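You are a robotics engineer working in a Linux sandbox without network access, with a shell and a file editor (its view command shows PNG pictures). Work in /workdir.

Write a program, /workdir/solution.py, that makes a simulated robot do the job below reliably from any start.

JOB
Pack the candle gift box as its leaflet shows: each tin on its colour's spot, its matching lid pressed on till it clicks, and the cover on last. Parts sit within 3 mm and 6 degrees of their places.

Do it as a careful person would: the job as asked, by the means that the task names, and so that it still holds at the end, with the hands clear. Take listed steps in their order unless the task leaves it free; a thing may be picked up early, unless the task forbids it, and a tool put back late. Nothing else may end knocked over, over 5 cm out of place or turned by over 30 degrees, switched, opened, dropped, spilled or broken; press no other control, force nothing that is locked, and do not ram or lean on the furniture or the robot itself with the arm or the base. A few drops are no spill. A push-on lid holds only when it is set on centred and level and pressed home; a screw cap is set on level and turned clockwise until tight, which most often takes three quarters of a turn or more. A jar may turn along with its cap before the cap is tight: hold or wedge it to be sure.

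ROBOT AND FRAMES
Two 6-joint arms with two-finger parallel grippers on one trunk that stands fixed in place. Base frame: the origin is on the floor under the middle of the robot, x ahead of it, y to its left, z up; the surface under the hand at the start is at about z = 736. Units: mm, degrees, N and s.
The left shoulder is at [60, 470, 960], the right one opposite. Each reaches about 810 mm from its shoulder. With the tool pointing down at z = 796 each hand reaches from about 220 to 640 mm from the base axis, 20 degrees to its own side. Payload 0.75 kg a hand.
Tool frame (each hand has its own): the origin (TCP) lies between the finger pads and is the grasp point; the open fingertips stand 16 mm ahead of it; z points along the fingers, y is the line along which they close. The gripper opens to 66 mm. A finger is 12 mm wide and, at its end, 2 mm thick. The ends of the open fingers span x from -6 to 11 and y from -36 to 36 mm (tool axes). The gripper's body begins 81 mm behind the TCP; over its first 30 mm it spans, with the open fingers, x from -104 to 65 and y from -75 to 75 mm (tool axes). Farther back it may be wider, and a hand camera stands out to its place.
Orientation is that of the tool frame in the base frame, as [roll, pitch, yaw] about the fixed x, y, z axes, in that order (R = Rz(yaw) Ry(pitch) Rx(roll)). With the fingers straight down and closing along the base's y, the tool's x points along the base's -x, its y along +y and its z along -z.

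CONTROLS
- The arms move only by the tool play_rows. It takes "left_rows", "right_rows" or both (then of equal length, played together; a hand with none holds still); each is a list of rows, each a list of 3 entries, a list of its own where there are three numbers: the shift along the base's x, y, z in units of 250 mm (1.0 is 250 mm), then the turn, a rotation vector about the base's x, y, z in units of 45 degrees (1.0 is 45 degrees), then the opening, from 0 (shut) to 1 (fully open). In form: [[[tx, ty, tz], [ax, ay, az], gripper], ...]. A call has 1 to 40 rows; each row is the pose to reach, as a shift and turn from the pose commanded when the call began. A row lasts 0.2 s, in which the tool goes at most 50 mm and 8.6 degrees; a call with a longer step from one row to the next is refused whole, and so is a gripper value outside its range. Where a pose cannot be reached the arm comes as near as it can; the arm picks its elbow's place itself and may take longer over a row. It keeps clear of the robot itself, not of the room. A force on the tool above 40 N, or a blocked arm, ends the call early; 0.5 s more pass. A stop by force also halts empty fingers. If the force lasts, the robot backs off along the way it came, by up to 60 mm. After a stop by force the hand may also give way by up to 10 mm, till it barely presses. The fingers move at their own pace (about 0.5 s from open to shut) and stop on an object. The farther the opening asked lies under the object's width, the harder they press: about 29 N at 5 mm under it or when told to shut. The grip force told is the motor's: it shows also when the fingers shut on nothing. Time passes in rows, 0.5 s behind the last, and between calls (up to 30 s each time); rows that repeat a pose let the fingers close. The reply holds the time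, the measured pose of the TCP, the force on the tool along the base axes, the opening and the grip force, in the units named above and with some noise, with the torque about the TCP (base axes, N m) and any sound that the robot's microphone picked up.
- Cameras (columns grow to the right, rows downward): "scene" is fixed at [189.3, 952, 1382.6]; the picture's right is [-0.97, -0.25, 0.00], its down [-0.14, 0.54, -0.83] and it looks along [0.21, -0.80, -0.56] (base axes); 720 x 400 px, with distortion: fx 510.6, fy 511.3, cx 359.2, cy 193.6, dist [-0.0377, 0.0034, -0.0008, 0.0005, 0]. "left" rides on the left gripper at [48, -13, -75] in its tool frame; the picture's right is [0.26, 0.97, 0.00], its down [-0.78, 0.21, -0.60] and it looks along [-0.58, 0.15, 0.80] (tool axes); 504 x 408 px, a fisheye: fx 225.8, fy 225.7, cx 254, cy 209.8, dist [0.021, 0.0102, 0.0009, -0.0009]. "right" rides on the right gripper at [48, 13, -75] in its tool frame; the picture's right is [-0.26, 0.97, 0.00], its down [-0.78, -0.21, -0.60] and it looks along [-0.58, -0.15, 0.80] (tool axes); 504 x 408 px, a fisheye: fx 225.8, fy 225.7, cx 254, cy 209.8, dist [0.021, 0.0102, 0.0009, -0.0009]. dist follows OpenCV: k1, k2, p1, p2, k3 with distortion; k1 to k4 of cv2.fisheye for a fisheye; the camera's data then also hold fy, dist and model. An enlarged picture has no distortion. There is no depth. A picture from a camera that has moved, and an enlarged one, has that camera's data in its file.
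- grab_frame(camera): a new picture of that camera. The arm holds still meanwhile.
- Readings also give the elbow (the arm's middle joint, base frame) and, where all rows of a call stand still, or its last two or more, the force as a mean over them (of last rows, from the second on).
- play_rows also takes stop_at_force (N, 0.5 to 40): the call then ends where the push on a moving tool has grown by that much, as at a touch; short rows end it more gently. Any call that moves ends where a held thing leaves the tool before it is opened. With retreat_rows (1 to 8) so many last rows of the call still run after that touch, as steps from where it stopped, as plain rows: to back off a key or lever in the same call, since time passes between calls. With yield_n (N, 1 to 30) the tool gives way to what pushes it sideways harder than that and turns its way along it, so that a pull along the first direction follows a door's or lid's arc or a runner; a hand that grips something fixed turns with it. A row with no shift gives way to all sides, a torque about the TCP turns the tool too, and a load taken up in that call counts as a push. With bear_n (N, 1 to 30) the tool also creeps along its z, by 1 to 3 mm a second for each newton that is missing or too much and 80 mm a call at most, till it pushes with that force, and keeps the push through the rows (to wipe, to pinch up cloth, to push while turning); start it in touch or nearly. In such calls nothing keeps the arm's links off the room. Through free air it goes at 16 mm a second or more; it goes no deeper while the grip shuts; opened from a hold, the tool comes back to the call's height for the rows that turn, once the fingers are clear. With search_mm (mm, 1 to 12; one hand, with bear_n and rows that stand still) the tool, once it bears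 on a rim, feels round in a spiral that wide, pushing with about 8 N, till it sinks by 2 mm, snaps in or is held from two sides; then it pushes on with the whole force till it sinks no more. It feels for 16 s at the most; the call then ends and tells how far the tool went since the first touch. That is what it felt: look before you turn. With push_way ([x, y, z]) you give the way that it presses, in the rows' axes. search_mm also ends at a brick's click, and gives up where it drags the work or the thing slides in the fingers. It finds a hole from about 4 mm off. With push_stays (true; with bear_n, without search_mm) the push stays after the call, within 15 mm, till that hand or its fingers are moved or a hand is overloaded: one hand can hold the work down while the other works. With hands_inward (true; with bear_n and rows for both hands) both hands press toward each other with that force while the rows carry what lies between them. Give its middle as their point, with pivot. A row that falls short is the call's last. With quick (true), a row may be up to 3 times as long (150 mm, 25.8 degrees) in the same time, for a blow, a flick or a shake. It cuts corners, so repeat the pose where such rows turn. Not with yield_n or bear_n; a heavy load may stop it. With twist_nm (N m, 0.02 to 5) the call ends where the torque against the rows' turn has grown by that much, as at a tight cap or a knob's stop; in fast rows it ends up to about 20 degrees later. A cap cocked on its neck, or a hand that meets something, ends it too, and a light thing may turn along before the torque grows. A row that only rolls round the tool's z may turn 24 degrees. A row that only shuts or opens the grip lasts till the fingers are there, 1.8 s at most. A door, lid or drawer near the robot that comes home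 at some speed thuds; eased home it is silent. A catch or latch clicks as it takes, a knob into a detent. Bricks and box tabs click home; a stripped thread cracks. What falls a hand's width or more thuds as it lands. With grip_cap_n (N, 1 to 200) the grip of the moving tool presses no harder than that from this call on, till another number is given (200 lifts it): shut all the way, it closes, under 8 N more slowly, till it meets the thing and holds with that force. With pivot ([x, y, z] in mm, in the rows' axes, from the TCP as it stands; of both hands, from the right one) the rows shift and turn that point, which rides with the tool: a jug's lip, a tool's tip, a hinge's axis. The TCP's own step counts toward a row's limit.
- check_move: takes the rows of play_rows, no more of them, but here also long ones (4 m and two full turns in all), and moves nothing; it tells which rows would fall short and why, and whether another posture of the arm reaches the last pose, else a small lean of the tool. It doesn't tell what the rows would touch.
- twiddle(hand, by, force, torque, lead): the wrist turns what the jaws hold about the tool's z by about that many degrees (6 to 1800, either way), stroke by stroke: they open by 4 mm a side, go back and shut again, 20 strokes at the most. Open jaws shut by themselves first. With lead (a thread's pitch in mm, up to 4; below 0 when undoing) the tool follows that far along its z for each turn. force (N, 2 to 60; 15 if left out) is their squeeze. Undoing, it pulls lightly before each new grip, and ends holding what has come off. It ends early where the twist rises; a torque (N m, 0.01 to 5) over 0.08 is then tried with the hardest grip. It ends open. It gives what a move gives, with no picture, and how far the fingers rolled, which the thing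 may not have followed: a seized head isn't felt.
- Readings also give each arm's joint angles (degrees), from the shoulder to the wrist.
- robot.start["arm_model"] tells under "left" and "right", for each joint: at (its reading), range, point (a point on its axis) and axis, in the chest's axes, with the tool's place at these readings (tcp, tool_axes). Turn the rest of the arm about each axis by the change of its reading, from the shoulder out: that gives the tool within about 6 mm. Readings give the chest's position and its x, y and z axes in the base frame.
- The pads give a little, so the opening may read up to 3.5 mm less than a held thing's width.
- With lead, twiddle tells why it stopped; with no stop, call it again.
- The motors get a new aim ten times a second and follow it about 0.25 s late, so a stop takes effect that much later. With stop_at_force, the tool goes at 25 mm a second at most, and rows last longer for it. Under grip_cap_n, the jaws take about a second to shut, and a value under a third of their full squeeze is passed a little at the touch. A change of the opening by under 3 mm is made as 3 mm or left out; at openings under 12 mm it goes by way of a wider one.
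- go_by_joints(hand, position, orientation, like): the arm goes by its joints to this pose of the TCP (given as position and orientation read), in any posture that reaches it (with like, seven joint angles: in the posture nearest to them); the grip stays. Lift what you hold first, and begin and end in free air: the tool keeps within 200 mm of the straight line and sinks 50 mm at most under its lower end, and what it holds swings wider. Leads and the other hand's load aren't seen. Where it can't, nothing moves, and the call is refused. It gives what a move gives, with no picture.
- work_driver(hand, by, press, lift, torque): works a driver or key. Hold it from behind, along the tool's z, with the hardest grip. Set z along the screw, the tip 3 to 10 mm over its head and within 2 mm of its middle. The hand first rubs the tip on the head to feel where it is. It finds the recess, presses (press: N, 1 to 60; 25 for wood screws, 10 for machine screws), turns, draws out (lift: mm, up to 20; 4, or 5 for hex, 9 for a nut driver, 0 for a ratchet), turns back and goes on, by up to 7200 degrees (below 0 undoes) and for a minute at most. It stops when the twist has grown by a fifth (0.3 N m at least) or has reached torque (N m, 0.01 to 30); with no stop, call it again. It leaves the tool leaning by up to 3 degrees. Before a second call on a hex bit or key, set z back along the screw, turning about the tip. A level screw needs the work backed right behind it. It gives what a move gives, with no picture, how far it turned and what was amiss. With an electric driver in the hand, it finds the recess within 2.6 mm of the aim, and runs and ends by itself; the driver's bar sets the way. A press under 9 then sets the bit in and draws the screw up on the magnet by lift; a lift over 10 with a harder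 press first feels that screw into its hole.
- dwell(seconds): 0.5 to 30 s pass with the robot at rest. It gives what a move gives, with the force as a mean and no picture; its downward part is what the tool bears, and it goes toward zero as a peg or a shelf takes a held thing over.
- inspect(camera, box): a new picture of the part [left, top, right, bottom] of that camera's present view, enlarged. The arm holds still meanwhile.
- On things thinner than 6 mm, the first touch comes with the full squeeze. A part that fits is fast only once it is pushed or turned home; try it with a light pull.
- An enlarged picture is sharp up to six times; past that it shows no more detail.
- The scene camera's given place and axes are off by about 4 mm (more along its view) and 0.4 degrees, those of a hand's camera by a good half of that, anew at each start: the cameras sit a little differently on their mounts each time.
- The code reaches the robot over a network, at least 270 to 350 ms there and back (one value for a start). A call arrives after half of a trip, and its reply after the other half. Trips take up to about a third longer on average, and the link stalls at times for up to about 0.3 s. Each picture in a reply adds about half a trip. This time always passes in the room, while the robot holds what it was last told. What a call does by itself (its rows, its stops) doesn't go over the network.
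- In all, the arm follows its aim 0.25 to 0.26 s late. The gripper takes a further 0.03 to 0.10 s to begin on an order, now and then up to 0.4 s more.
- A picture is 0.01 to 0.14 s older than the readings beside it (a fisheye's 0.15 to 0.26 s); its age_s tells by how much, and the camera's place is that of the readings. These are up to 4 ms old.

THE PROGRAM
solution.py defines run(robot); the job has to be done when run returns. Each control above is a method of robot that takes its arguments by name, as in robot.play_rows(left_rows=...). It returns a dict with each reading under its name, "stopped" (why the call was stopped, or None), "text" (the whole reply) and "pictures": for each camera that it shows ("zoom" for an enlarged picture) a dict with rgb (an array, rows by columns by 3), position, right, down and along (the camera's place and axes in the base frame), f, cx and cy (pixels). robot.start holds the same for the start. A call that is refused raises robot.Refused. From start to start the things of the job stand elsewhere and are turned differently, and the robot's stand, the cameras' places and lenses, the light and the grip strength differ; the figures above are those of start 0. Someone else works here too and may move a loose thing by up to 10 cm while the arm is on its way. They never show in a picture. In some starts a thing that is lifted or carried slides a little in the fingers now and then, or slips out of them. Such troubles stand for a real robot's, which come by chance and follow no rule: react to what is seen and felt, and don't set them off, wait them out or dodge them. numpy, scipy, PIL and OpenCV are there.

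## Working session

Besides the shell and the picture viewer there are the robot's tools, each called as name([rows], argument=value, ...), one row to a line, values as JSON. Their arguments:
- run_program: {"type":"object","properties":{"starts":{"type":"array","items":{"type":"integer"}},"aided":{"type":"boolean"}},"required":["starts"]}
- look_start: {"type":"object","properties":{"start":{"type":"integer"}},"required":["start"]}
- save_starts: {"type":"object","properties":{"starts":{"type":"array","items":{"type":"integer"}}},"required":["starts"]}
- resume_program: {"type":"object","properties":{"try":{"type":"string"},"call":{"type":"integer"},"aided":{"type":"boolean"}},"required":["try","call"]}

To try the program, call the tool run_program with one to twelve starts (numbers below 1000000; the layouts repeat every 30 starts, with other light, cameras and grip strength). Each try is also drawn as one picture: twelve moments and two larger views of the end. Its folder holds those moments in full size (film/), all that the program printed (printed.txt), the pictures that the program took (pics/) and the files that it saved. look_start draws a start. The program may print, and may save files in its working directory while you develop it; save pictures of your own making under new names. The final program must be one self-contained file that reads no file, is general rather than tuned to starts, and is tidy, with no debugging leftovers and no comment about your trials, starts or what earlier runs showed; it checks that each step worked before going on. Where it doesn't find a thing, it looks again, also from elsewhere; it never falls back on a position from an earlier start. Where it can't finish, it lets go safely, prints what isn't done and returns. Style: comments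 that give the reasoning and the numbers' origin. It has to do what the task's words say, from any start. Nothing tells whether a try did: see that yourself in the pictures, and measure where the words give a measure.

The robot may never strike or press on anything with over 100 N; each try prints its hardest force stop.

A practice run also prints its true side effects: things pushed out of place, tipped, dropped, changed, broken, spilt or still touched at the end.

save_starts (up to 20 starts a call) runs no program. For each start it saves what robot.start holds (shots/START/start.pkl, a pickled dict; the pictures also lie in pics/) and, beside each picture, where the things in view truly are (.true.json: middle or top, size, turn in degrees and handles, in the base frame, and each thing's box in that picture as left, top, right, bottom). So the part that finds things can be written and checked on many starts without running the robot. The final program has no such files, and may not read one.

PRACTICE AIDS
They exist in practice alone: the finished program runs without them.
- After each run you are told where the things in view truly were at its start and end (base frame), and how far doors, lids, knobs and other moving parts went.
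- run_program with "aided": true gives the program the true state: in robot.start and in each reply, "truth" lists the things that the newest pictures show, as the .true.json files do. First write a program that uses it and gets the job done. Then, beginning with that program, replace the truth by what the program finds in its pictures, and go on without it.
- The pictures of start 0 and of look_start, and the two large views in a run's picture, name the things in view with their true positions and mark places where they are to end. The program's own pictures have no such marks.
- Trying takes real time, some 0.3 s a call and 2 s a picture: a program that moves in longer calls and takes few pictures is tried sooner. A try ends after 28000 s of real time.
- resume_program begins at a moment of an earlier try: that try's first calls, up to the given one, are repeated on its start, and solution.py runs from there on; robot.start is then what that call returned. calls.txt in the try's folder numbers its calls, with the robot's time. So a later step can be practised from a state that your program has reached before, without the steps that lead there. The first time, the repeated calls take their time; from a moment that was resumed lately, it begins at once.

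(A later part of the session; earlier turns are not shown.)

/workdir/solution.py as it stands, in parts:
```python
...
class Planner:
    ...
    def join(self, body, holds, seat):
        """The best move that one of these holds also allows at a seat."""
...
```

run_program(starts=[971354,139440,774275,366246,677784,872096,457628,978351,212492,710109,150859,169264])

```text
start 971354: the program ran to its end; ended at 1331 s after 669 calls; force stops 0; side effects: none; picture: runs/061_start971354/film.png
truly, at the start (base frame, mm): teal gift box middle [582.0, -381.0, 766.0], turned -129.0 degrees; long divider middle [649.0, -128.0, 769.0], turned -120.0 degrees; short divider middle [618.0, -110.0, 769.0], turned -120.0 degrees; short divider middle [587.0, -92.0, 769.0], turned -120.0 degrees; purple candle tin middle [488.0, -637.0, 770.0], turned -171.0 degrees; pink candle tin middle [290.0, -586.0, 770.0], turned -156.0 degrees; yellow candle tin middle [424.0, -696.0, 770.0], turned -120.0 degrees; green candle tin middle [415.0, -576.0, 770.0], turned -117.0 degrees; blue candle tin middle [486.0, -519.0, 770.0], turned -103.0 degrees; orange candle tin middle [362.0, -642.0, 770.0], turned -83.0 degrees; long matchbox middle [489.0, -267.0, 771.0], turned -100.0 degrees; teal box cover middle [746.0, -183.0, 778.0], turned -128.0 degrees; purple tin lid middle [318.0, -404.0, 757.0], turned -120.0 degrees; pink tin lid middle [352.0, -516.0, 757.0], turned -120.0 degrees; yellow tin lid middle [221.0, -536.0, 757.0], turned -134.0 degrees; green tin lid middle [401.0, -368.0, 757.0], turned -126.0 degrees
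truly, at the end (base frame, mm): teal gift box middle [579.0, -379.0, 766.0], turned -129.0 degrees; long divider middle [588.0, -369.0, 767.0], turned -129.0 degrees; short divider middle [569.0, -392.0, 767.0], turned 141.0 degrees; short divider middle [607.0, -346.0, 767.0], turned 141.0 degrees; purple candle tin middle [650.0, -341.0, 773.0], turned -148.0 degrees; blue candle tin middle [565.0, -349.0, 773.0], turned -78.0 degrees; long matchbox middle [521.0, -450.0, 774.0], turned 141.0 degrees; teal box cover middle [580.0, -379.0, 793.0], turned -130.0 degrees; green tin lid middle [602.0, -304.0, 790.0], turned -109.0 degrees; blue tin lid middle [565.0, -349.0, 790.0], turned -104.0 degrees; mould tube middle [124.0, -644.0, 785.0], turned -128.0 degrees; mould tube middle [185.0, -693.0, 785.0], turned -128.0 degrees; mould tube middle [246.0, -741.0, 785.0], turned -128.0 degrees; mould tube middle [307.0, -790.0, 785.0], turned -128.0 degrees; red tip plug middle [75.0, -706.0, 761.0], turned -128.0 degrees; red tip plug middle [136.0, -755.0, 761.0], turned -128.0 degrees
The gift box is packed.

start 139440: the program ran to its end; ended at 1358 s after 712 calls; force stops 0; side effects: none; picture: runs/061_start139440/film.png
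truly, at the start (base frame, mm): teal gift box middle [539.0, 181.0, 759.0], turned -95.0 degrees; long divider middle [421.0, 411.0, 761.0], turned -88.0 degrees; short divider middle [385.0, 410.0, 761.0], turned -88.0 degrees; short divider middle [349.0, 408.0, 761.0], turned -88.0 degrees; purple candle tin middle [611.0, -94.0, 763.0], turned -132.0 degrees; pink candle tin middle [437.0, -169.0, 763.0], turned -105.0 degrees; yellow candle tin middle [617.0, -186.0, 763.0], turned -102.0 degrees; green candle tin middle [514.0, -87.0, 763.0], turned -93.0 degrees; blue candle tin middle [572.0, -10.0, 763.0], turned -75.0 degrees; orange candle tin middle [523.0, -174.0, 763.0], turned -47.0 degrees; long matchbox middle [369.0, 190.0, 763.0], turned -94.0 degrees; teal box cover middle [564.0, 423.0, 771.0], turned -92.0 degrees; purple tin lid middle [356.0, -8.0, 749.0], turned -87.0 degrees; pink tin lid middle [431.0, -72.0, 749.0], turned -94.0 degrees; yellow tin lid middle [359.0, -168.0, 749.0], turned -85.0 degrees; green tin lid middle [383.0, 85.0, 749.0], turned -95.0 degrees
truly, at the end (base frame, mm): teal gift box middle [540.0, 180.0, 759.0], turned -95.0 degrees; teal box cover middle [541.0, 179.0, 786.0], turned -95.0 degrees; brass wing nut middle [308.0, -532.0, 753.0], turned -80.0 degrees; red tip plug middle [329.0, -395.0, 753.0], turned -92.0 degrees; divider rack middle [379.0, 410.0, 749.0], turned -87.0 degrees; mould tube middle [332.0, -316.0, 777.0], turned -92.0 degrees; red tip plug middle [407.0, -398.0, 753.0], turned -92.0 degrees; mould stand middle [395.0, -606.0, 799.0], turned -92.0 degrees; mould tube middle [410.0, -319.0, 777.0], turned -92.0 degrees; red tip plug middle [484.0, -402.0, 753.0], turned -92.0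 degrees; candle rack middle [350.0, 677.0, 752.0], turned -92.0 degrees; mould tube middle [488.0, -323.0, 777.0], turned -92.0 degrees; pouring plate middle [519.0, -611.0, 759.0], turned -92.0 degrees; plate rest middle [519.0, -611.0, 748.0], turned -92.0 degrees; red tip plug middle [562.0, -405.0, 753.0], turned -92.0 degrees; mould tube middle [566.0, -326.0, 777.0], turned -92.0 degrees
The gift box is packed.

start 774275: the program ran to its end; ended at 1533 s after 817 calls; force stops 0; side effects: none; picture: runs/061_start774275/film.png
truly, at the start (base frame, mm): teal gift box middle [539.0, 166.0, 754.0], turned -89.0 degrees; long divider middle [403.0, 417.0, 757.0], turned -88.0 degrees; short divider middle [367.0, 415.0, 757.0], turned -88.0 degrees; short divider middle [331.0, 413.0, 757.0], turned -88.0 degrees; purple candle tin middle [619.0, -80.0, 758.0], turned -130.0 degrees; pink candle tin middle [434.0, -167.0, 758.0], turned -112.0 degrees; yellow candle tin middle [626.0, -171.0, 758.0], turned -81.0 degrees; green candle tin middle [520.0, -86.0, 758.0], turned -80.0 degrees; blue candle tin middle [519.0, -6.0, 758.0], turned -65.0 degrees; orange candle tin middle [523.0, -175.0, 758.0], turned -43.0 degrees; long matchbox middle [373.0, 210.0, 759.0], turned -88.0 degrees; teal box cover middle [519.0, 414.0, 766.0], turned -95.0 degrees; purple tin lid middle [332.0, -9.0, 745.0], turned -87.0 degrees; pink tin lid middle [434.0, -81.0, 745.0], turned -87.0 degrees; yellow tin lid middle [341.0, -171.0, 745.0], turned -95.0 degrees; green tin lid middle [349.0, 84.0, 745.0], turned -61.0 degrees
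truly, at the end (base frame, mm): teal gift box middle [539.0, 167.0, 754.0], turned -89.0 degrees; teal box cover middle [540.0, 166.0, 781.0], turned -89.0 degrees; brass wing nut middle [316.0, -535.0, 748.0], turned -79.0 degrees; red tip plug middle [332.0, -397.0, 749.0], turned -91.0 degrees; divider rack middle [364.0, 415.0, 744.0], turned -87.0 degrees; mould tube middle [333.0, -318.0, 773.0], turned -91.0 degrees; red tip plug middle [410.0, -398.0, 749.0], turned -91.0 degrees; mould tube middle [411.0, -319.0, 773.0], turned -91.0 degrees; mould stand middle [405.0, -606.0, 794.0], turned -91.0 degrees; red tip plug middle [488.0, -399.0, 749.0], turned -91.0 degrees; candle rack middle [318.0, 675.0, 748.0], turned -91.0 degrees; mould tube middle [489.0, -320.0, 773.0], turned -91.0 degrees; pouring plate middle [530.0, -607.0, 754.0], turned -91.0 degrees; plate rest middle [530.0, -607.0, 744.0], turned -91.0 degrees; red tip plug middle [566.0, -400.0, 749.0], turned -91.0 degrees; mould tube middle [567.0, -321.0, 773.0], turned -91.0 degrees
The gift box is packed.

start 366246: the program ran to its end; ended at 1459 s after 755 calls; force stops 0; side effects: none; picture: runs/061_start366246/film.png
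truly, at the start (base frame, mm): teal gift box middle [500.0, 179.0, 763.0], turned -93.0 degrees; long divider middle [457.0, 413.0, 765.0], turned -85.0 degrees; short divider middle [421.0, 410.0, 765.0], turned -85.0 degrees; short divider middle [386.0, 407.0, 765.0], turned -85.0 degrees; purple candle tin middle [624.0, -77.0, 767.0], turned -131.0 degrees; pink candle tin middle [453.0, -150.0, 767.0], turned -111.0 degrees; yellow candle tin middle [720.0, -163.0, 767.0], turned -134.0 degrees; green candle tin middle [540.0, -76.0, 767.0], turned -80.0 degrees; blue candle tin middle [537.0, 4.0, 767.0], turned -69.0 degrees; orange candle tin middle [538.0, -160.0, 767.0], turned -46.0 degrees; long matchbox middle [384.0, 224.0, 767.0], turned -100.0 degrees; teal box cover middle [566.0, 438.0, 775.0], turned -91.0 degrees; purple tin lid middle [369.0, 13.0, 753.0], turned -70.0 degrees; pink tin lid middle [456.0, -68.0, 753.0], turned -98.0 degrees; yellow tin lid middle [350.0, -160.0, 753.0], turned -96.0 degrees; green tin lid middle [385.0, 94.0, 753.0], turned -90.0 degrees
truly, at the end (base frame, mm): teal gift box middle [503.0, 178.0, 763.0], turned -93.0 degrees; teal box cover middle [504.0, 177.0, 790.0], turned -93.0 degrees; brass wing nut middle [330.0, -522.0, 757.0], turned -79.0 degrees; red tip plug middle [348.0, -385.0, 757.0], turned -91.0 degrees; mould tube middle [350.0, -306.0, 781.0], turned -91.0 degrees; red tip plug middle [426.0, -386.0, 757.0], turned -91.0 degrees; divider rack middle [418.0, 410.0, 753.0], turned -84.0 degrees; mould stand middle [419.0, -594.0, 803.0], turned -91.0 degrees; mould tube middle [428.0, -307.0, 781.0], turned -91.0 degrees; candle rack middle [346.0, 688.0, 756.0], turned -91.0 degrees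; red tip plug middle [504.0, -388.0, 757.0], turned -91.0 degrees; mould tube middle [506.0, -309.0, 781.0], turned -91.0 degrees; pouring plate middle [544.0, -597.0, 763.0], turned -91.0 degrees; plate rest middle [544.0, -597.0, 752.0], turned -91.0 degrees; red tip plug middle [582.0, -390.0, 757.0], turned -91.0 degrees; mould tube middle [584.0, -311.0, 781.0], turned -91.0 degrees
Setback: stopped in row 7 (right hand): the held thing left the tool
Setback: stopped in row 5 (left hand): the held thing left the tool
The gift box is packed.

start 677784: the program ran to its end; ended at 1287 s after 687 calls; force stops 0; side effects: none; picture: runs/061_start677784/film.png
truly, at the start (base frame, mm): teal gift box middle [476.0, 111.0, 752.0], turned -107.0 degrees; long divider middle [419.0, 359.0, 754.0], turned -97.0 degrees; short divider middle [383.0, 363.0, 754.0], turned -97.0 degrees; short divider middle [348.0, 368.0, 754.0], turned -97.0 degrees; purple candle tin middle [543.0, -148.0, 756.0], turned -136.0 degrees; pink candle tin middle [359.0, -220.0, 756.0], turned -122.0 degrees; yellow candle tin middle [608.0, -246.0, 756.0], turned -116.0 degrees; green candle tin middle [460.0, -139.0, 756.0], turned -85.0 degrees; blue candle tin middle [469.0, -56.0, 756.0], turned -68.0 degrees; orange candle tin middle [450.0, -222.0, 756.0], turned -51.0 degrees; long matchbox middle [317.0, 175.0, 756.0], turned -86.0 degrees; teal box cover middle [524.0, 370.0, 764.0], turned -93.0 degrees; purple tin lid middle [308.0, -36.0, 742.0], turned -88.0 degrees; pink tin lid middle [379.0, -127.0, 742.0], turned -96.0 degrees; yellow tin lid middle [275.0, -209.0, 742.0], turned -94.0 degrees; green tin lid middle [331.0, 58.0, 742.0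], turned -103.0 degrees
truly, at the end (base frame, mm): teal gift box middle [477.0, 113.0, 752.0], turned -107.0 degrees; teal box cover middle [477.0, 113.0, 779.0], turned -107.0 degrees; red tip plug middle [318.0, -438.0, 746.0], turned -96.0 degrees; mould tube middle [327.0, -359.0, 770.0], turned -96.0 degrees; red tip plug middle [241.0, -429.0, 746.0], turned -96.0 degrees; mould tube middle [250.0, -351.0, 770.0], turned -96.0 degrees; red tip plug middle [396.0, -447.0, 746.0], turned -96.0 degrees; mould tube middle [405.0, -368.0, 770.0], turned -96.0 degrees; brass wing nut middle [210.0, -565.0, 746.0], turned -84.0 degrees; divider rack middle [379.0, 364.0, 742.0], turned -97.0 degrees; mould stand middle [292.0, -644.0, 792.0], turned -96.0 degrees; red tip plug middle [473.0, -456.0, 746.0], turned -96.0 degrees; mould tube middle [482.0, -377.0, 770.0], turned -96.0 degrees; pouring plate middle [416.0, -658.0, 752.0], turned -96.0 degrees; plate rest middle [416.0, -658.0, 741.0], turned -96.0 degrees; mould leaflet middle [594.0, -678.0, 868.0], turned -96.0 degrees
The gift box is packed.

start 872096: the program ran to its end; ended at 1421 s after 748 calls; force stops 0; side effects: none; picture: runs/061_start872096/film.png
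truly, at the start (base frame, mm): teal gift box middle [502.0, 154.0, 764.0], turned -93.0 degrees; long divider middle [408.0, 410.0, 766.0], turned -91.0 degrees; short divider middle [372.0, 410.0, 766.0], turned -91.0 degrees; short divider middle [336.0, 411.0, 766.0], turned -91.0 degrees; purple candle tin middle [558.0, -120.0, 768.0], turned -131.0 degrees; pink candle tin middle [380.0, -199.0, 768.0], turned -117.0 degrees; yellow candle tin middle [568.0, -203.0, 768.0], turned -94.0 degrees; green candle tin middle [469.0, -121.0, 768.0], turned -83.0 degrees; blue candle tin middle [493.0, -29.0, 768.0], turned -73.0 degrees; orange candle tin middle [479.0, -209.0, 768.0], turned -52.0 degrees; long matchbox middle [382.0, 189.0, 768.0], turned -100.0 degrees; teal box cover middle [520.0, 391.0, 776.0], turned -94.0 degrees; purple tin lid middle [294.0, -25.0, 754.0], turned -77.0 degrees; pink tin lid middle [372.0, -100.0, 754.0], turned -95.0 degrees; yellow tin lid middle [278.0, -184.0, 754.0], turned -93.0 degrees; green tin lid middle [301.0, 71.0, 754.0], turned -80.0 degrees
truly, at the end (base frame, mm): teal gift box middle [503.0, 154.0, 764.0], turned -93.0 degrees; teal box cover middle [504.0, 154.0, 791.0], turned -93.0 degrees; red tip plug middle [263.0, -420.0, 758.0], turned -94.0 degrees; red tip plug middle [341.0, -426.0, 758.0], turned -94.0 degrees; mould tube middle [269.0, -341.0, 782.0], turned -94.0 degrees; mould tube middle [346.0, -347.0, 782.0], turned -94.0 degrees; blue candle middle [310.0, 623.0, 807.0], turned -94.0 degrees; yellow candle middle [356.0, 620.0, 807.0], turned -94.0 degrees; red candle middle [264.0, 626.0, 807.0], turned -94.0 degrees; brass wing nut middle [239.0, -557.0, 758.0], turned -82.0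 degrees; divider rack middle [374.0, 410.0, 754.0], turned -91.0 degrees; red tip plug middle [419.0, -431.0, 758.0], turned -94.0 degrees; green candle middle [218.0, 629.0, 807.0], turned -94.0 degrees; mould tube middle [424.0, -352.0, 782.0], turned -94.0 degrees; mould stand middle [323.0, -633.0, 804.0], turned -94.0 degrees; candle rack middle [313.0, 651.0, 757.0], turned -94.0 degrees
The gift box is packed.

start 457628: the program ran to its end; ended at 1324 s after 691 calls; force stops 0; side effects: none; picture: runs/061_start457628/film.png
truly, at the start (base frame, mm): teal gift box middle [440.0, 208.0, 749.0], turned -84.0 degrees; long divider middle [351.0, 431.0, 752.0], turned -93.0 degrees; short divider middle [315.0, 432.0, 752.0], turned -93.0 degrees; short divider middle [279.0, 434.0, 752.0], turned -93.0 degrees; purple candle tin middle [591.0, -32.0, 754.0], turned -128.0 degrees; pink candle tin middle [412.0, -134.0, 754.0], turned -108.0 degrees; yellow candle tin middle [606.0, -129.0, 754.0], turned -96.0 degrees; green candle tin middle [488.0, -43.0, 754.0], turned -74.0 degrees; blue candle tin middle [482.0, 46.0, 754.0], turned -46.0 degrees; orange candle tin middle [496.0, -127.0, 754.0], turned -40.0 degrees; long matchbox middle [330.0, 220.0, 754.0], turned -81.0 degrees; teal box cover middle [460.0, 470.0, 761.0], turned -85.0 degrees; purple tin lid middle [315.0, 38.0, 740.0], turned -81.0 degrees; pink tin lid middle [399.0, -52.0, 740.0], turned -80.0 degrees; yellow tin lid middle [324.0, -132.0, 740.0], turned -91.0 degrees; green tin lid middle [322.0, 112.0, 740.0], turned -89.0 degrees
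truly, at the end (base frame, mm): teal gift box middle [440.0, 208.0, 749.0], turned -83.0 degrees; teal box cover middle [440.0, 207.0, 777.0], turned -83.0 degrees; brass wing nut middle [328.0, -510.0, 744.0], turned -73.0 degrees; divider rack middle [313.0, 432.0, 739.0], turned -92.0 degrees; red tip plug middle [331.0, -371.0, 744.0], turned -85.0 degrees; mould tube middle [324.0, -292.0, 768.0], turned -85.0 degrees; red tip plug middle [408.0, -364.0, 744.0], turned -85.0 degrees; yellow candle middle [262.0, 671.0, 793.0], turned -85.0 degrees; mould stand middle [423.0, -572.0, 790.0], turned -85.0 degrees; mould tube middle [402.0, -285.0, 768.0], turned -85.0 degrees; red tip plug middle [486.0, -358.0, 744.0], turned -85.0 degrees; mould tube middle [479.0, -279.0, 768.0], turned -85.0 degrees; pouring plate middle [548.0, -561.0, 749.0], turned -85.0 degrees; plate rest middle [548.0, -561.0, 739.0], turned -85.0 degrees; red tip plug middle [564.0, -351.0, 744.0], turned -85.0 degrees; mould tube middle [557.0, -272.0, 768.0], turned -85.0 degrees
The gift box is packed.

start 978351: the program ran to its end; ended at 1548 s after 773 calls; force stops 0; side effects: none; picture: runs/061_start978351/film.png
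truly, at the start (base frame, mm): teal gift box middle [532.0, 138.0, 761.0], turned -97.0 degrees; long divider middle [465.0, 402.0, 763.0], turned -85.0 degrees; short divider middle [429.0, 399.0, 763.0], turned -85.0 degrees; short divider middle [393.0, 395.0, 763.0], turned -85.0 degrees; purple candle tin middle [643.0, -121.0, 765.0], turned -137.0 degrees; pink candle tin middle [429.0, -189.0, 765.0], turned -122.0 degrees; yellow candle tin middle [605.0, -199.0, 765.0], turned -97.0 degrees; green candle tin middle [553.0, -117.0, 765.0], turned -86.0 degrees; blue candle tin middle [538.0, -33.0, 765.0], turned -62.0 degrees; orange candle tin middle [515.0, -204.0, 765.0], turned -48.0 degrees; long matchbox middle [384.0, 211.0, 765.0], turned -65.0 degrees; teal box cover middle [584.0, 398.0, 773.0], turned -95.0 degrees; purple tin lid middle [372.0, -19.0, 751.0], turned -102.0 degrees; pink tin lid middle [437.0, -106.0, 751.0], turned -92.0 degrees; yellow tin lid middle [352.0, -182.0, 751.0], turned -95.0 degrees; green tin lid middle [404.0, 92.0, 751.0], turned -86.0 degrees
truly, at the end (base frame, mm): teal gift box middle [530.0, 138.0, 761.0], turned -97.0 degrees; teal box cover middle [530.0, 137.0, 788.0], turned -97.0 degrees; red tip plug middle [316.0, -409.0, 755.0], turned -95.0 degrees; brass wing nut middle [290.0, -546.0, 755.0], turned -83.0 degrees; mould tube middle [323.0, -331.0, 779.0], turned -95.0 degrees; red tip plug middle [394.0, -416.0, 755.0], turned -95.0 degrees; red candle middle [330.0, 637.0, 804.0], turned -95.0 degrees; green candle middle [285.0, 641.0, 804.0], turned -95.0 degrees; mould tube middle [400.0, -337.0, 779.0], turned -95.0 degrees; blue candle middle [376.0, 633.0, 804.0], turned -95.0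 degrees; divider rack middle [426.0, 399.0, 751.0], turned -84.0 degrees; yellow candle middle [422.0, 630.0, 804.0], turned -95.0 degrees; mould stand middle [374.0, -623.0, 801.0], turned -95.0 degrees; red tip plug middle [471.0, -422.0, 755.0], turned -95.0 degrees; mould tube middle [478.0, -343.0, 779.0], turned -95.0 degrees; candle rack middle [380.0, 661.0, 754.0], turned -95.0 degrees
Setback: the orange tin is not where it was
The gift box is packed.

start 212492: the program ran to its end; ended at 1364 s after 678 calls; force stops 0; side effects: none; picture: runs/061_start212492/film.png
truly, at the start (base frame, mm): teal gift box middle [459.0, 147.0, 749.0], turned -94.0 degrees; long divider middle [371.0, 426.0, 751.0], turned -90.0 degrees; short divider middle [335.0, 426.0, 751.0], turned -90.0 degrees; short divider middle [299.0, 426.0, 751.0], turned -90.0 degrees; purple candle tin middle [552.0, -107.0, 753.0], turned -132.0 degrees; pink candle tin middle [378.0, -186.0, 753.0], turned -118.0 degrees; yellow candle tin middle [648.0, -174.0, 753.0], turned -73.0 degrees; green candle tin middle [468.0, -105.0, 753.0], turned -81.0 degrees; blue candle tin middle [489.0, -20.0, 753.0], turned -52.0 degrees; orange candle tin middle [472.0, -192.0, 753.0], turned -39.0 degrees; long matchbox middle [335.0, 194.0, 753.0], turned -98.0 degrees; teal box cover middle [484.0, 402.0, 761.0], turned -86.0 degrees; purple tin lid middle [295.0, -10.0, 739.0], turned -89.0 degrees; pink tin lid middle [372.0, -88.0, 739.0], turned -89.0 degrees; yellow tin lid middle [289.0, -187.0, 739.0], turned -94.0 degrees; green tin lid middle [284.0, 91.0, 739.0], turned -100.0 degrees
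truly, at the end (base frame, mm): teal gift box middle [459.0, 148.0, 749.0], turned -94.0 degrees; teal box cover middle [459.0, 147.0, 776.0], turned -94.0 degrees; red tip plug middle [275.0, -413.0, 743.0], turned -92.0 degrees; divider rack middle [332.0, 426.0, 739.0], turned -90.0 degrees; red tip plug middle [353.0, -415.0, 743.0], turned -92.0 degrees; brass wing nut middle [256.0, -551.0, 743.0], turned -80.0 degrees; mould tube middle [277.0, -334.0, 767.0], turned -92.0 degrees; blue candle middle [277.0, 631.0, 792.0], turned -92.0 degrees; yellow candle middle [323.0, 630.0, 792.0], turned -92.0 degrees; mould tube middle [355.0, -336.0, 767.0], turned -92.0 degrees; red candle middle [231.0, 633.0, 792.0], turned -92.0 degrees; red tip plug middle [431.0, -417.0, 743.0], turned -92.0 degrees; green candle middle [185.0, 634.0, 792.0], turned -92.0 degrees; mould stand middle [344.0, -623.0, 789.0], turned -92.0 degrees; mould tube middle [433.0, -338.0, 767.0], turned -92.0 degrees; candle rack middle [278.0, 659.0, 742.0], turned -92.0 degrees
The gift box is packed.

start 710109: the program ran to its end; ended at 1285 s after 695 calls; force stops 0; side effects: none; picture: runs/061_start710109/film.png
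truly, at the start (base frame, mm): teal gift box middle [455.0, 134.0, 755.0], turned -89.0 degrees; long divider middle [429.0, 380.0, 758.0], turned -89.0 degrees; short divider middle [393.0, 380.0, 758.0], turned -89.0 degrees; short divider middle [357.0, 379.0, 758.0], turned -89.0 degrees; purple candle tin middle [575.0, -120.0, 760.0], turned -133.0 degrees; pink candle tin middle [400.0, -189.0, 760.0], turned -110.0 degrees; yellow candle tin middle [599.0, -210.0, 760.0], turned -110.0 degrees; green candle tin middle [480.0, -110.0, 760.0], turned -90.0 degrees; blue candle tin middle [505.0, -31.0, 760.0], turned -62.0 degrees; orange candle tin middle [508.0, -205.0, 760.0], turned -49.0 degrees; long matchbox middle [356.0, 193.0, 760.0], turned -84.0 degrees; teal box cover middle [531.0, 397.0, 767.0], turned -93.0 degrees; purple tin lid middle [324.0, -27.0, 746.0], turned -80.0 degrees; pink tin lid middle [396.0, -99.0, 746.0], turned -90.0 degrees; yellow tin lid middle [292.0, -185.0, 746.0], turned -98.0 degrees; green tin lid middle [305.0, 83.0, 746.0], turned -96.0 degrees
truly, at the end (base frame, mm): teal gift box middle [457.0, 131.0, 755.0], turned -89.0 degrees; teal box cover middle [456.0, 131.0, 783.0], turned -89.0 degrees; red tip plug middle [291.0, -420.0, 750.0], turned -93.0 degrees; mould tube middle [295.0, -341.0, 774.0], turned -93.0 degrees; red tip plug middle [369.0, -423.0, 750.0], turned -93.0 degrees; brass wing nut middle [269.0, -557.0, 749.0], turned -81.0 degrees; mould tube middle [373.0, -345.0, 774.0], turned -93.0 degrees; yellow candle middle [362.0, 622.0, 799.0], turned -93.0 degrees; divider rack middle [389.0, 380.0, 745.0], turned -88.0 degrees; red tip plug middle [447.0, -427.0, 750.0], turned -93.0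 degrees; mould tube middle [451.0, -348.0, 774.0], turned -93.0 degrees; mould stand middle [356.0, -631.0, 796.0], turned -93.0 degrees; candle rack middle [318.0, 652.0, 749.0], turned -93.0 degrees; red tip plug middle [525.0, -431.0, 750.0], turned -93.0 degrees; mould tube middle [529.0, -352.0, 774.0], turned -93.0 degrees; pouring plate middle [481.0, -637.0, 755.0], turned -93.0 degrees
The gift box is packed.

start 150859: the program ran to its end; ended at 1426 s after 726 calls; force stops 0; side effects: none; picture: runs/061_start150859/film.png
truly, at the start (base frame, mm): teal gift box middle [500.0, 192.0, 757.0], turned -90.0 degrees; long divider middle [374.0, 394.0, 760.0], turned -100.0 degrees; short divider middle [339.0, 401.0, 760.0], turned -100.0 degrees; short divider middle [304.0, 407.0, 760.0], turned -100.0 degrees; purple candle tin middle [575.0, -90.0, 762.0], turned -134.0 degrees; pink candle tin middle [402.0, -174.0, 762.0], turned -113.0 degrees; yellow candle tin middle [585.0, -172.0, 762.0], turned -94.0 degrees; green candle tin middle [486.0, -90.0, 762.0], turned -79.0 degrees; blue candle tin middle [487.0, 15.0, 762.0], turned -43.0 degrees; orange candle tin middle [486.0, -174.0, 762.0], turned -45.0 degrees; long matchbox middle [370.0, 185.0, 762.0], turned -81.0 degrees; teal box cover middle [497.0, 424.0, 769.0], turned -90.0 degrees; purple tin lid middle [314.0, 3.0, 748.0], turned -94.0 degrees; pink tin lid middle [402.0, -95.0, 748.0], turned -88.0 degrees; yellow tin lid middle [304.0, -183.0, 748.0], turned -94.0 degrees; green tin lid middle [341.0, 83.0, 748.0], turned -80.0 degrees
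truly, at the end (base frame, mm): teal gift box middle [502.0, 193.0, 757.0], turned -90.0 degrees; teal box cover middle [502.0, 193.0, 784.0], turned -90.0 degrees; red tip plug middle [303.0, -404.0, 752.0], turned -90.0 degrees; brass wing nut middle [288.0, -542.0, 751.0], turned -78.0 degrees; divider rack middle [339.0, 401.0, 747.0], turned -99.0 degrees; mould tube middle [302.0, -325.0, 776.0], turned -90.0 degrees; red tip plug middle [381.0, -404.0, 752.0], turned -90.0 degrees; mould tube middle [380.0, -325.0, 776.0], turned -90.0 degrees; mould stand middle [379.0, -612.0, 797.0], turned -90.0 degrees; red tip plug middle [459.0, -403.0, 752.0], turned -90.0 degrees; mould tube middle [458.0, -324.0, 776.0], turned -90.0 degrees; candle rack middle [271.0, 668.0, 751.0], turned -90.0 degrees; pouring plate middle [504.0, -611.0, 757.0], turned -90.0 degrees; red tip plug middle [537.0, -403.0, 752.0], turned -90.0 degrees; plate rest middle [504.0, -611.0, 747.0], turned -90.0 degrees; mould tube middle [536.0, -324.0, 776.0], turned -90.0 degrees
The gift box is packed.

start 169264: the program ran to its end; ended at 1812 s after 844 calls; force stops 0; side effects: none; picture: runs/061_start169264/film.png
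truly, at the start (base frame, mm): teal gift box middle [442.0, 198.0, 755.0], turned -102.0 degrees; long divider middle [331.0, 451.0, 758.0], turned -87.0 degrees; short divider middle [295.0, 449.0, 758.0], turned -87.0 degrees; short divider middle [259.0, 447.0, 758.0], turned -87.0 degrees; purple candle tin middle [567.0, -62.0, 760.0], turned -128.0 degrees; pink candle tin middle [402.0, -151.0, 760.0], turned -111.0 degrees; yellow candle tin middle [596.0, -144.0, 760.0], turned -88.0 degrees; green candle tin middle [483.0, -65.0, 760.0], turned -77.0 degrees; blue candle tin middle [504.0, 24.0, 760.0], turned -57.0 degrees; orange candle tin middle [517.0, -153.0, 760.0], turned -39.0 degrees; long matchbox middle [310.0, 265.0, 760.0], turned -100.0 degrees; teal box cover middle [478.0, 448.0, 767.0], turned -90.0 degrees; purple tin lid middle [301.0, 19.0, 746.0], turned -106.0 degrees; pink tin lid middle [396.0, -64.0, 746.0], turned -93.0 degrees; yellow tin lid middle [303.0, -144.0, 746.0], turned -81.0 degrees; green tin lid middle [291.0, 109.0, 746.0], turned -100.0 degrees
truly, at the end (base frame, mm): teal gift box middle [440.0, 197.0, 755.0], turned -103.0 degrees; teal box cover middle [441.0, 196.0, 783.0], turned -102.0 degrees; brass wing nut middle [299.0, -522.0, 749.0], turned -76.0 degrees; divider rack middle [292.0, 449.0, 745.0], turned -87.0 degrees; red tip plug middle [309.0, -384.0, 750.0], turned -88.0 degrees; red tip plug middle [387.0, -381.0, 750.0], turned -88.0 degrees; mould tube middle [306.0, -305.0, 774.0], turned -88.0 degrees; mould stand middle [391.0, -589.0, 796.0], turned -88.0 degrees; yellow candle middle [292.0, 660.0, 799.0], turned -88.0 degrees; blue candle middle [246.0, 659.0, 799.0], turned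 -88.0 degrees; mould tube middle [384.0, -302.0, 774.0], turned -88.0 degrees; red tip plug middle [465.0, -378.0, 750.0], turned -88.0 degrees; mould tube middle [462.0, -299.0, 774.0], turned -88.0 degrees; candle rack middle [246.0, 687.0, 749.0], turned -88.0 degrees; pouring plate middle [516.0, -585.0, 755.0], turned -88.0 degrees; plate rest middle [516.0, -585.0, 745.0], turned -88.0 degrees
Setback: stopped in row 11 (left hand): the held thing left the tool
Setback: stopped in row 7 (left hand): the held thing left the tool
The gift box is packed.
```

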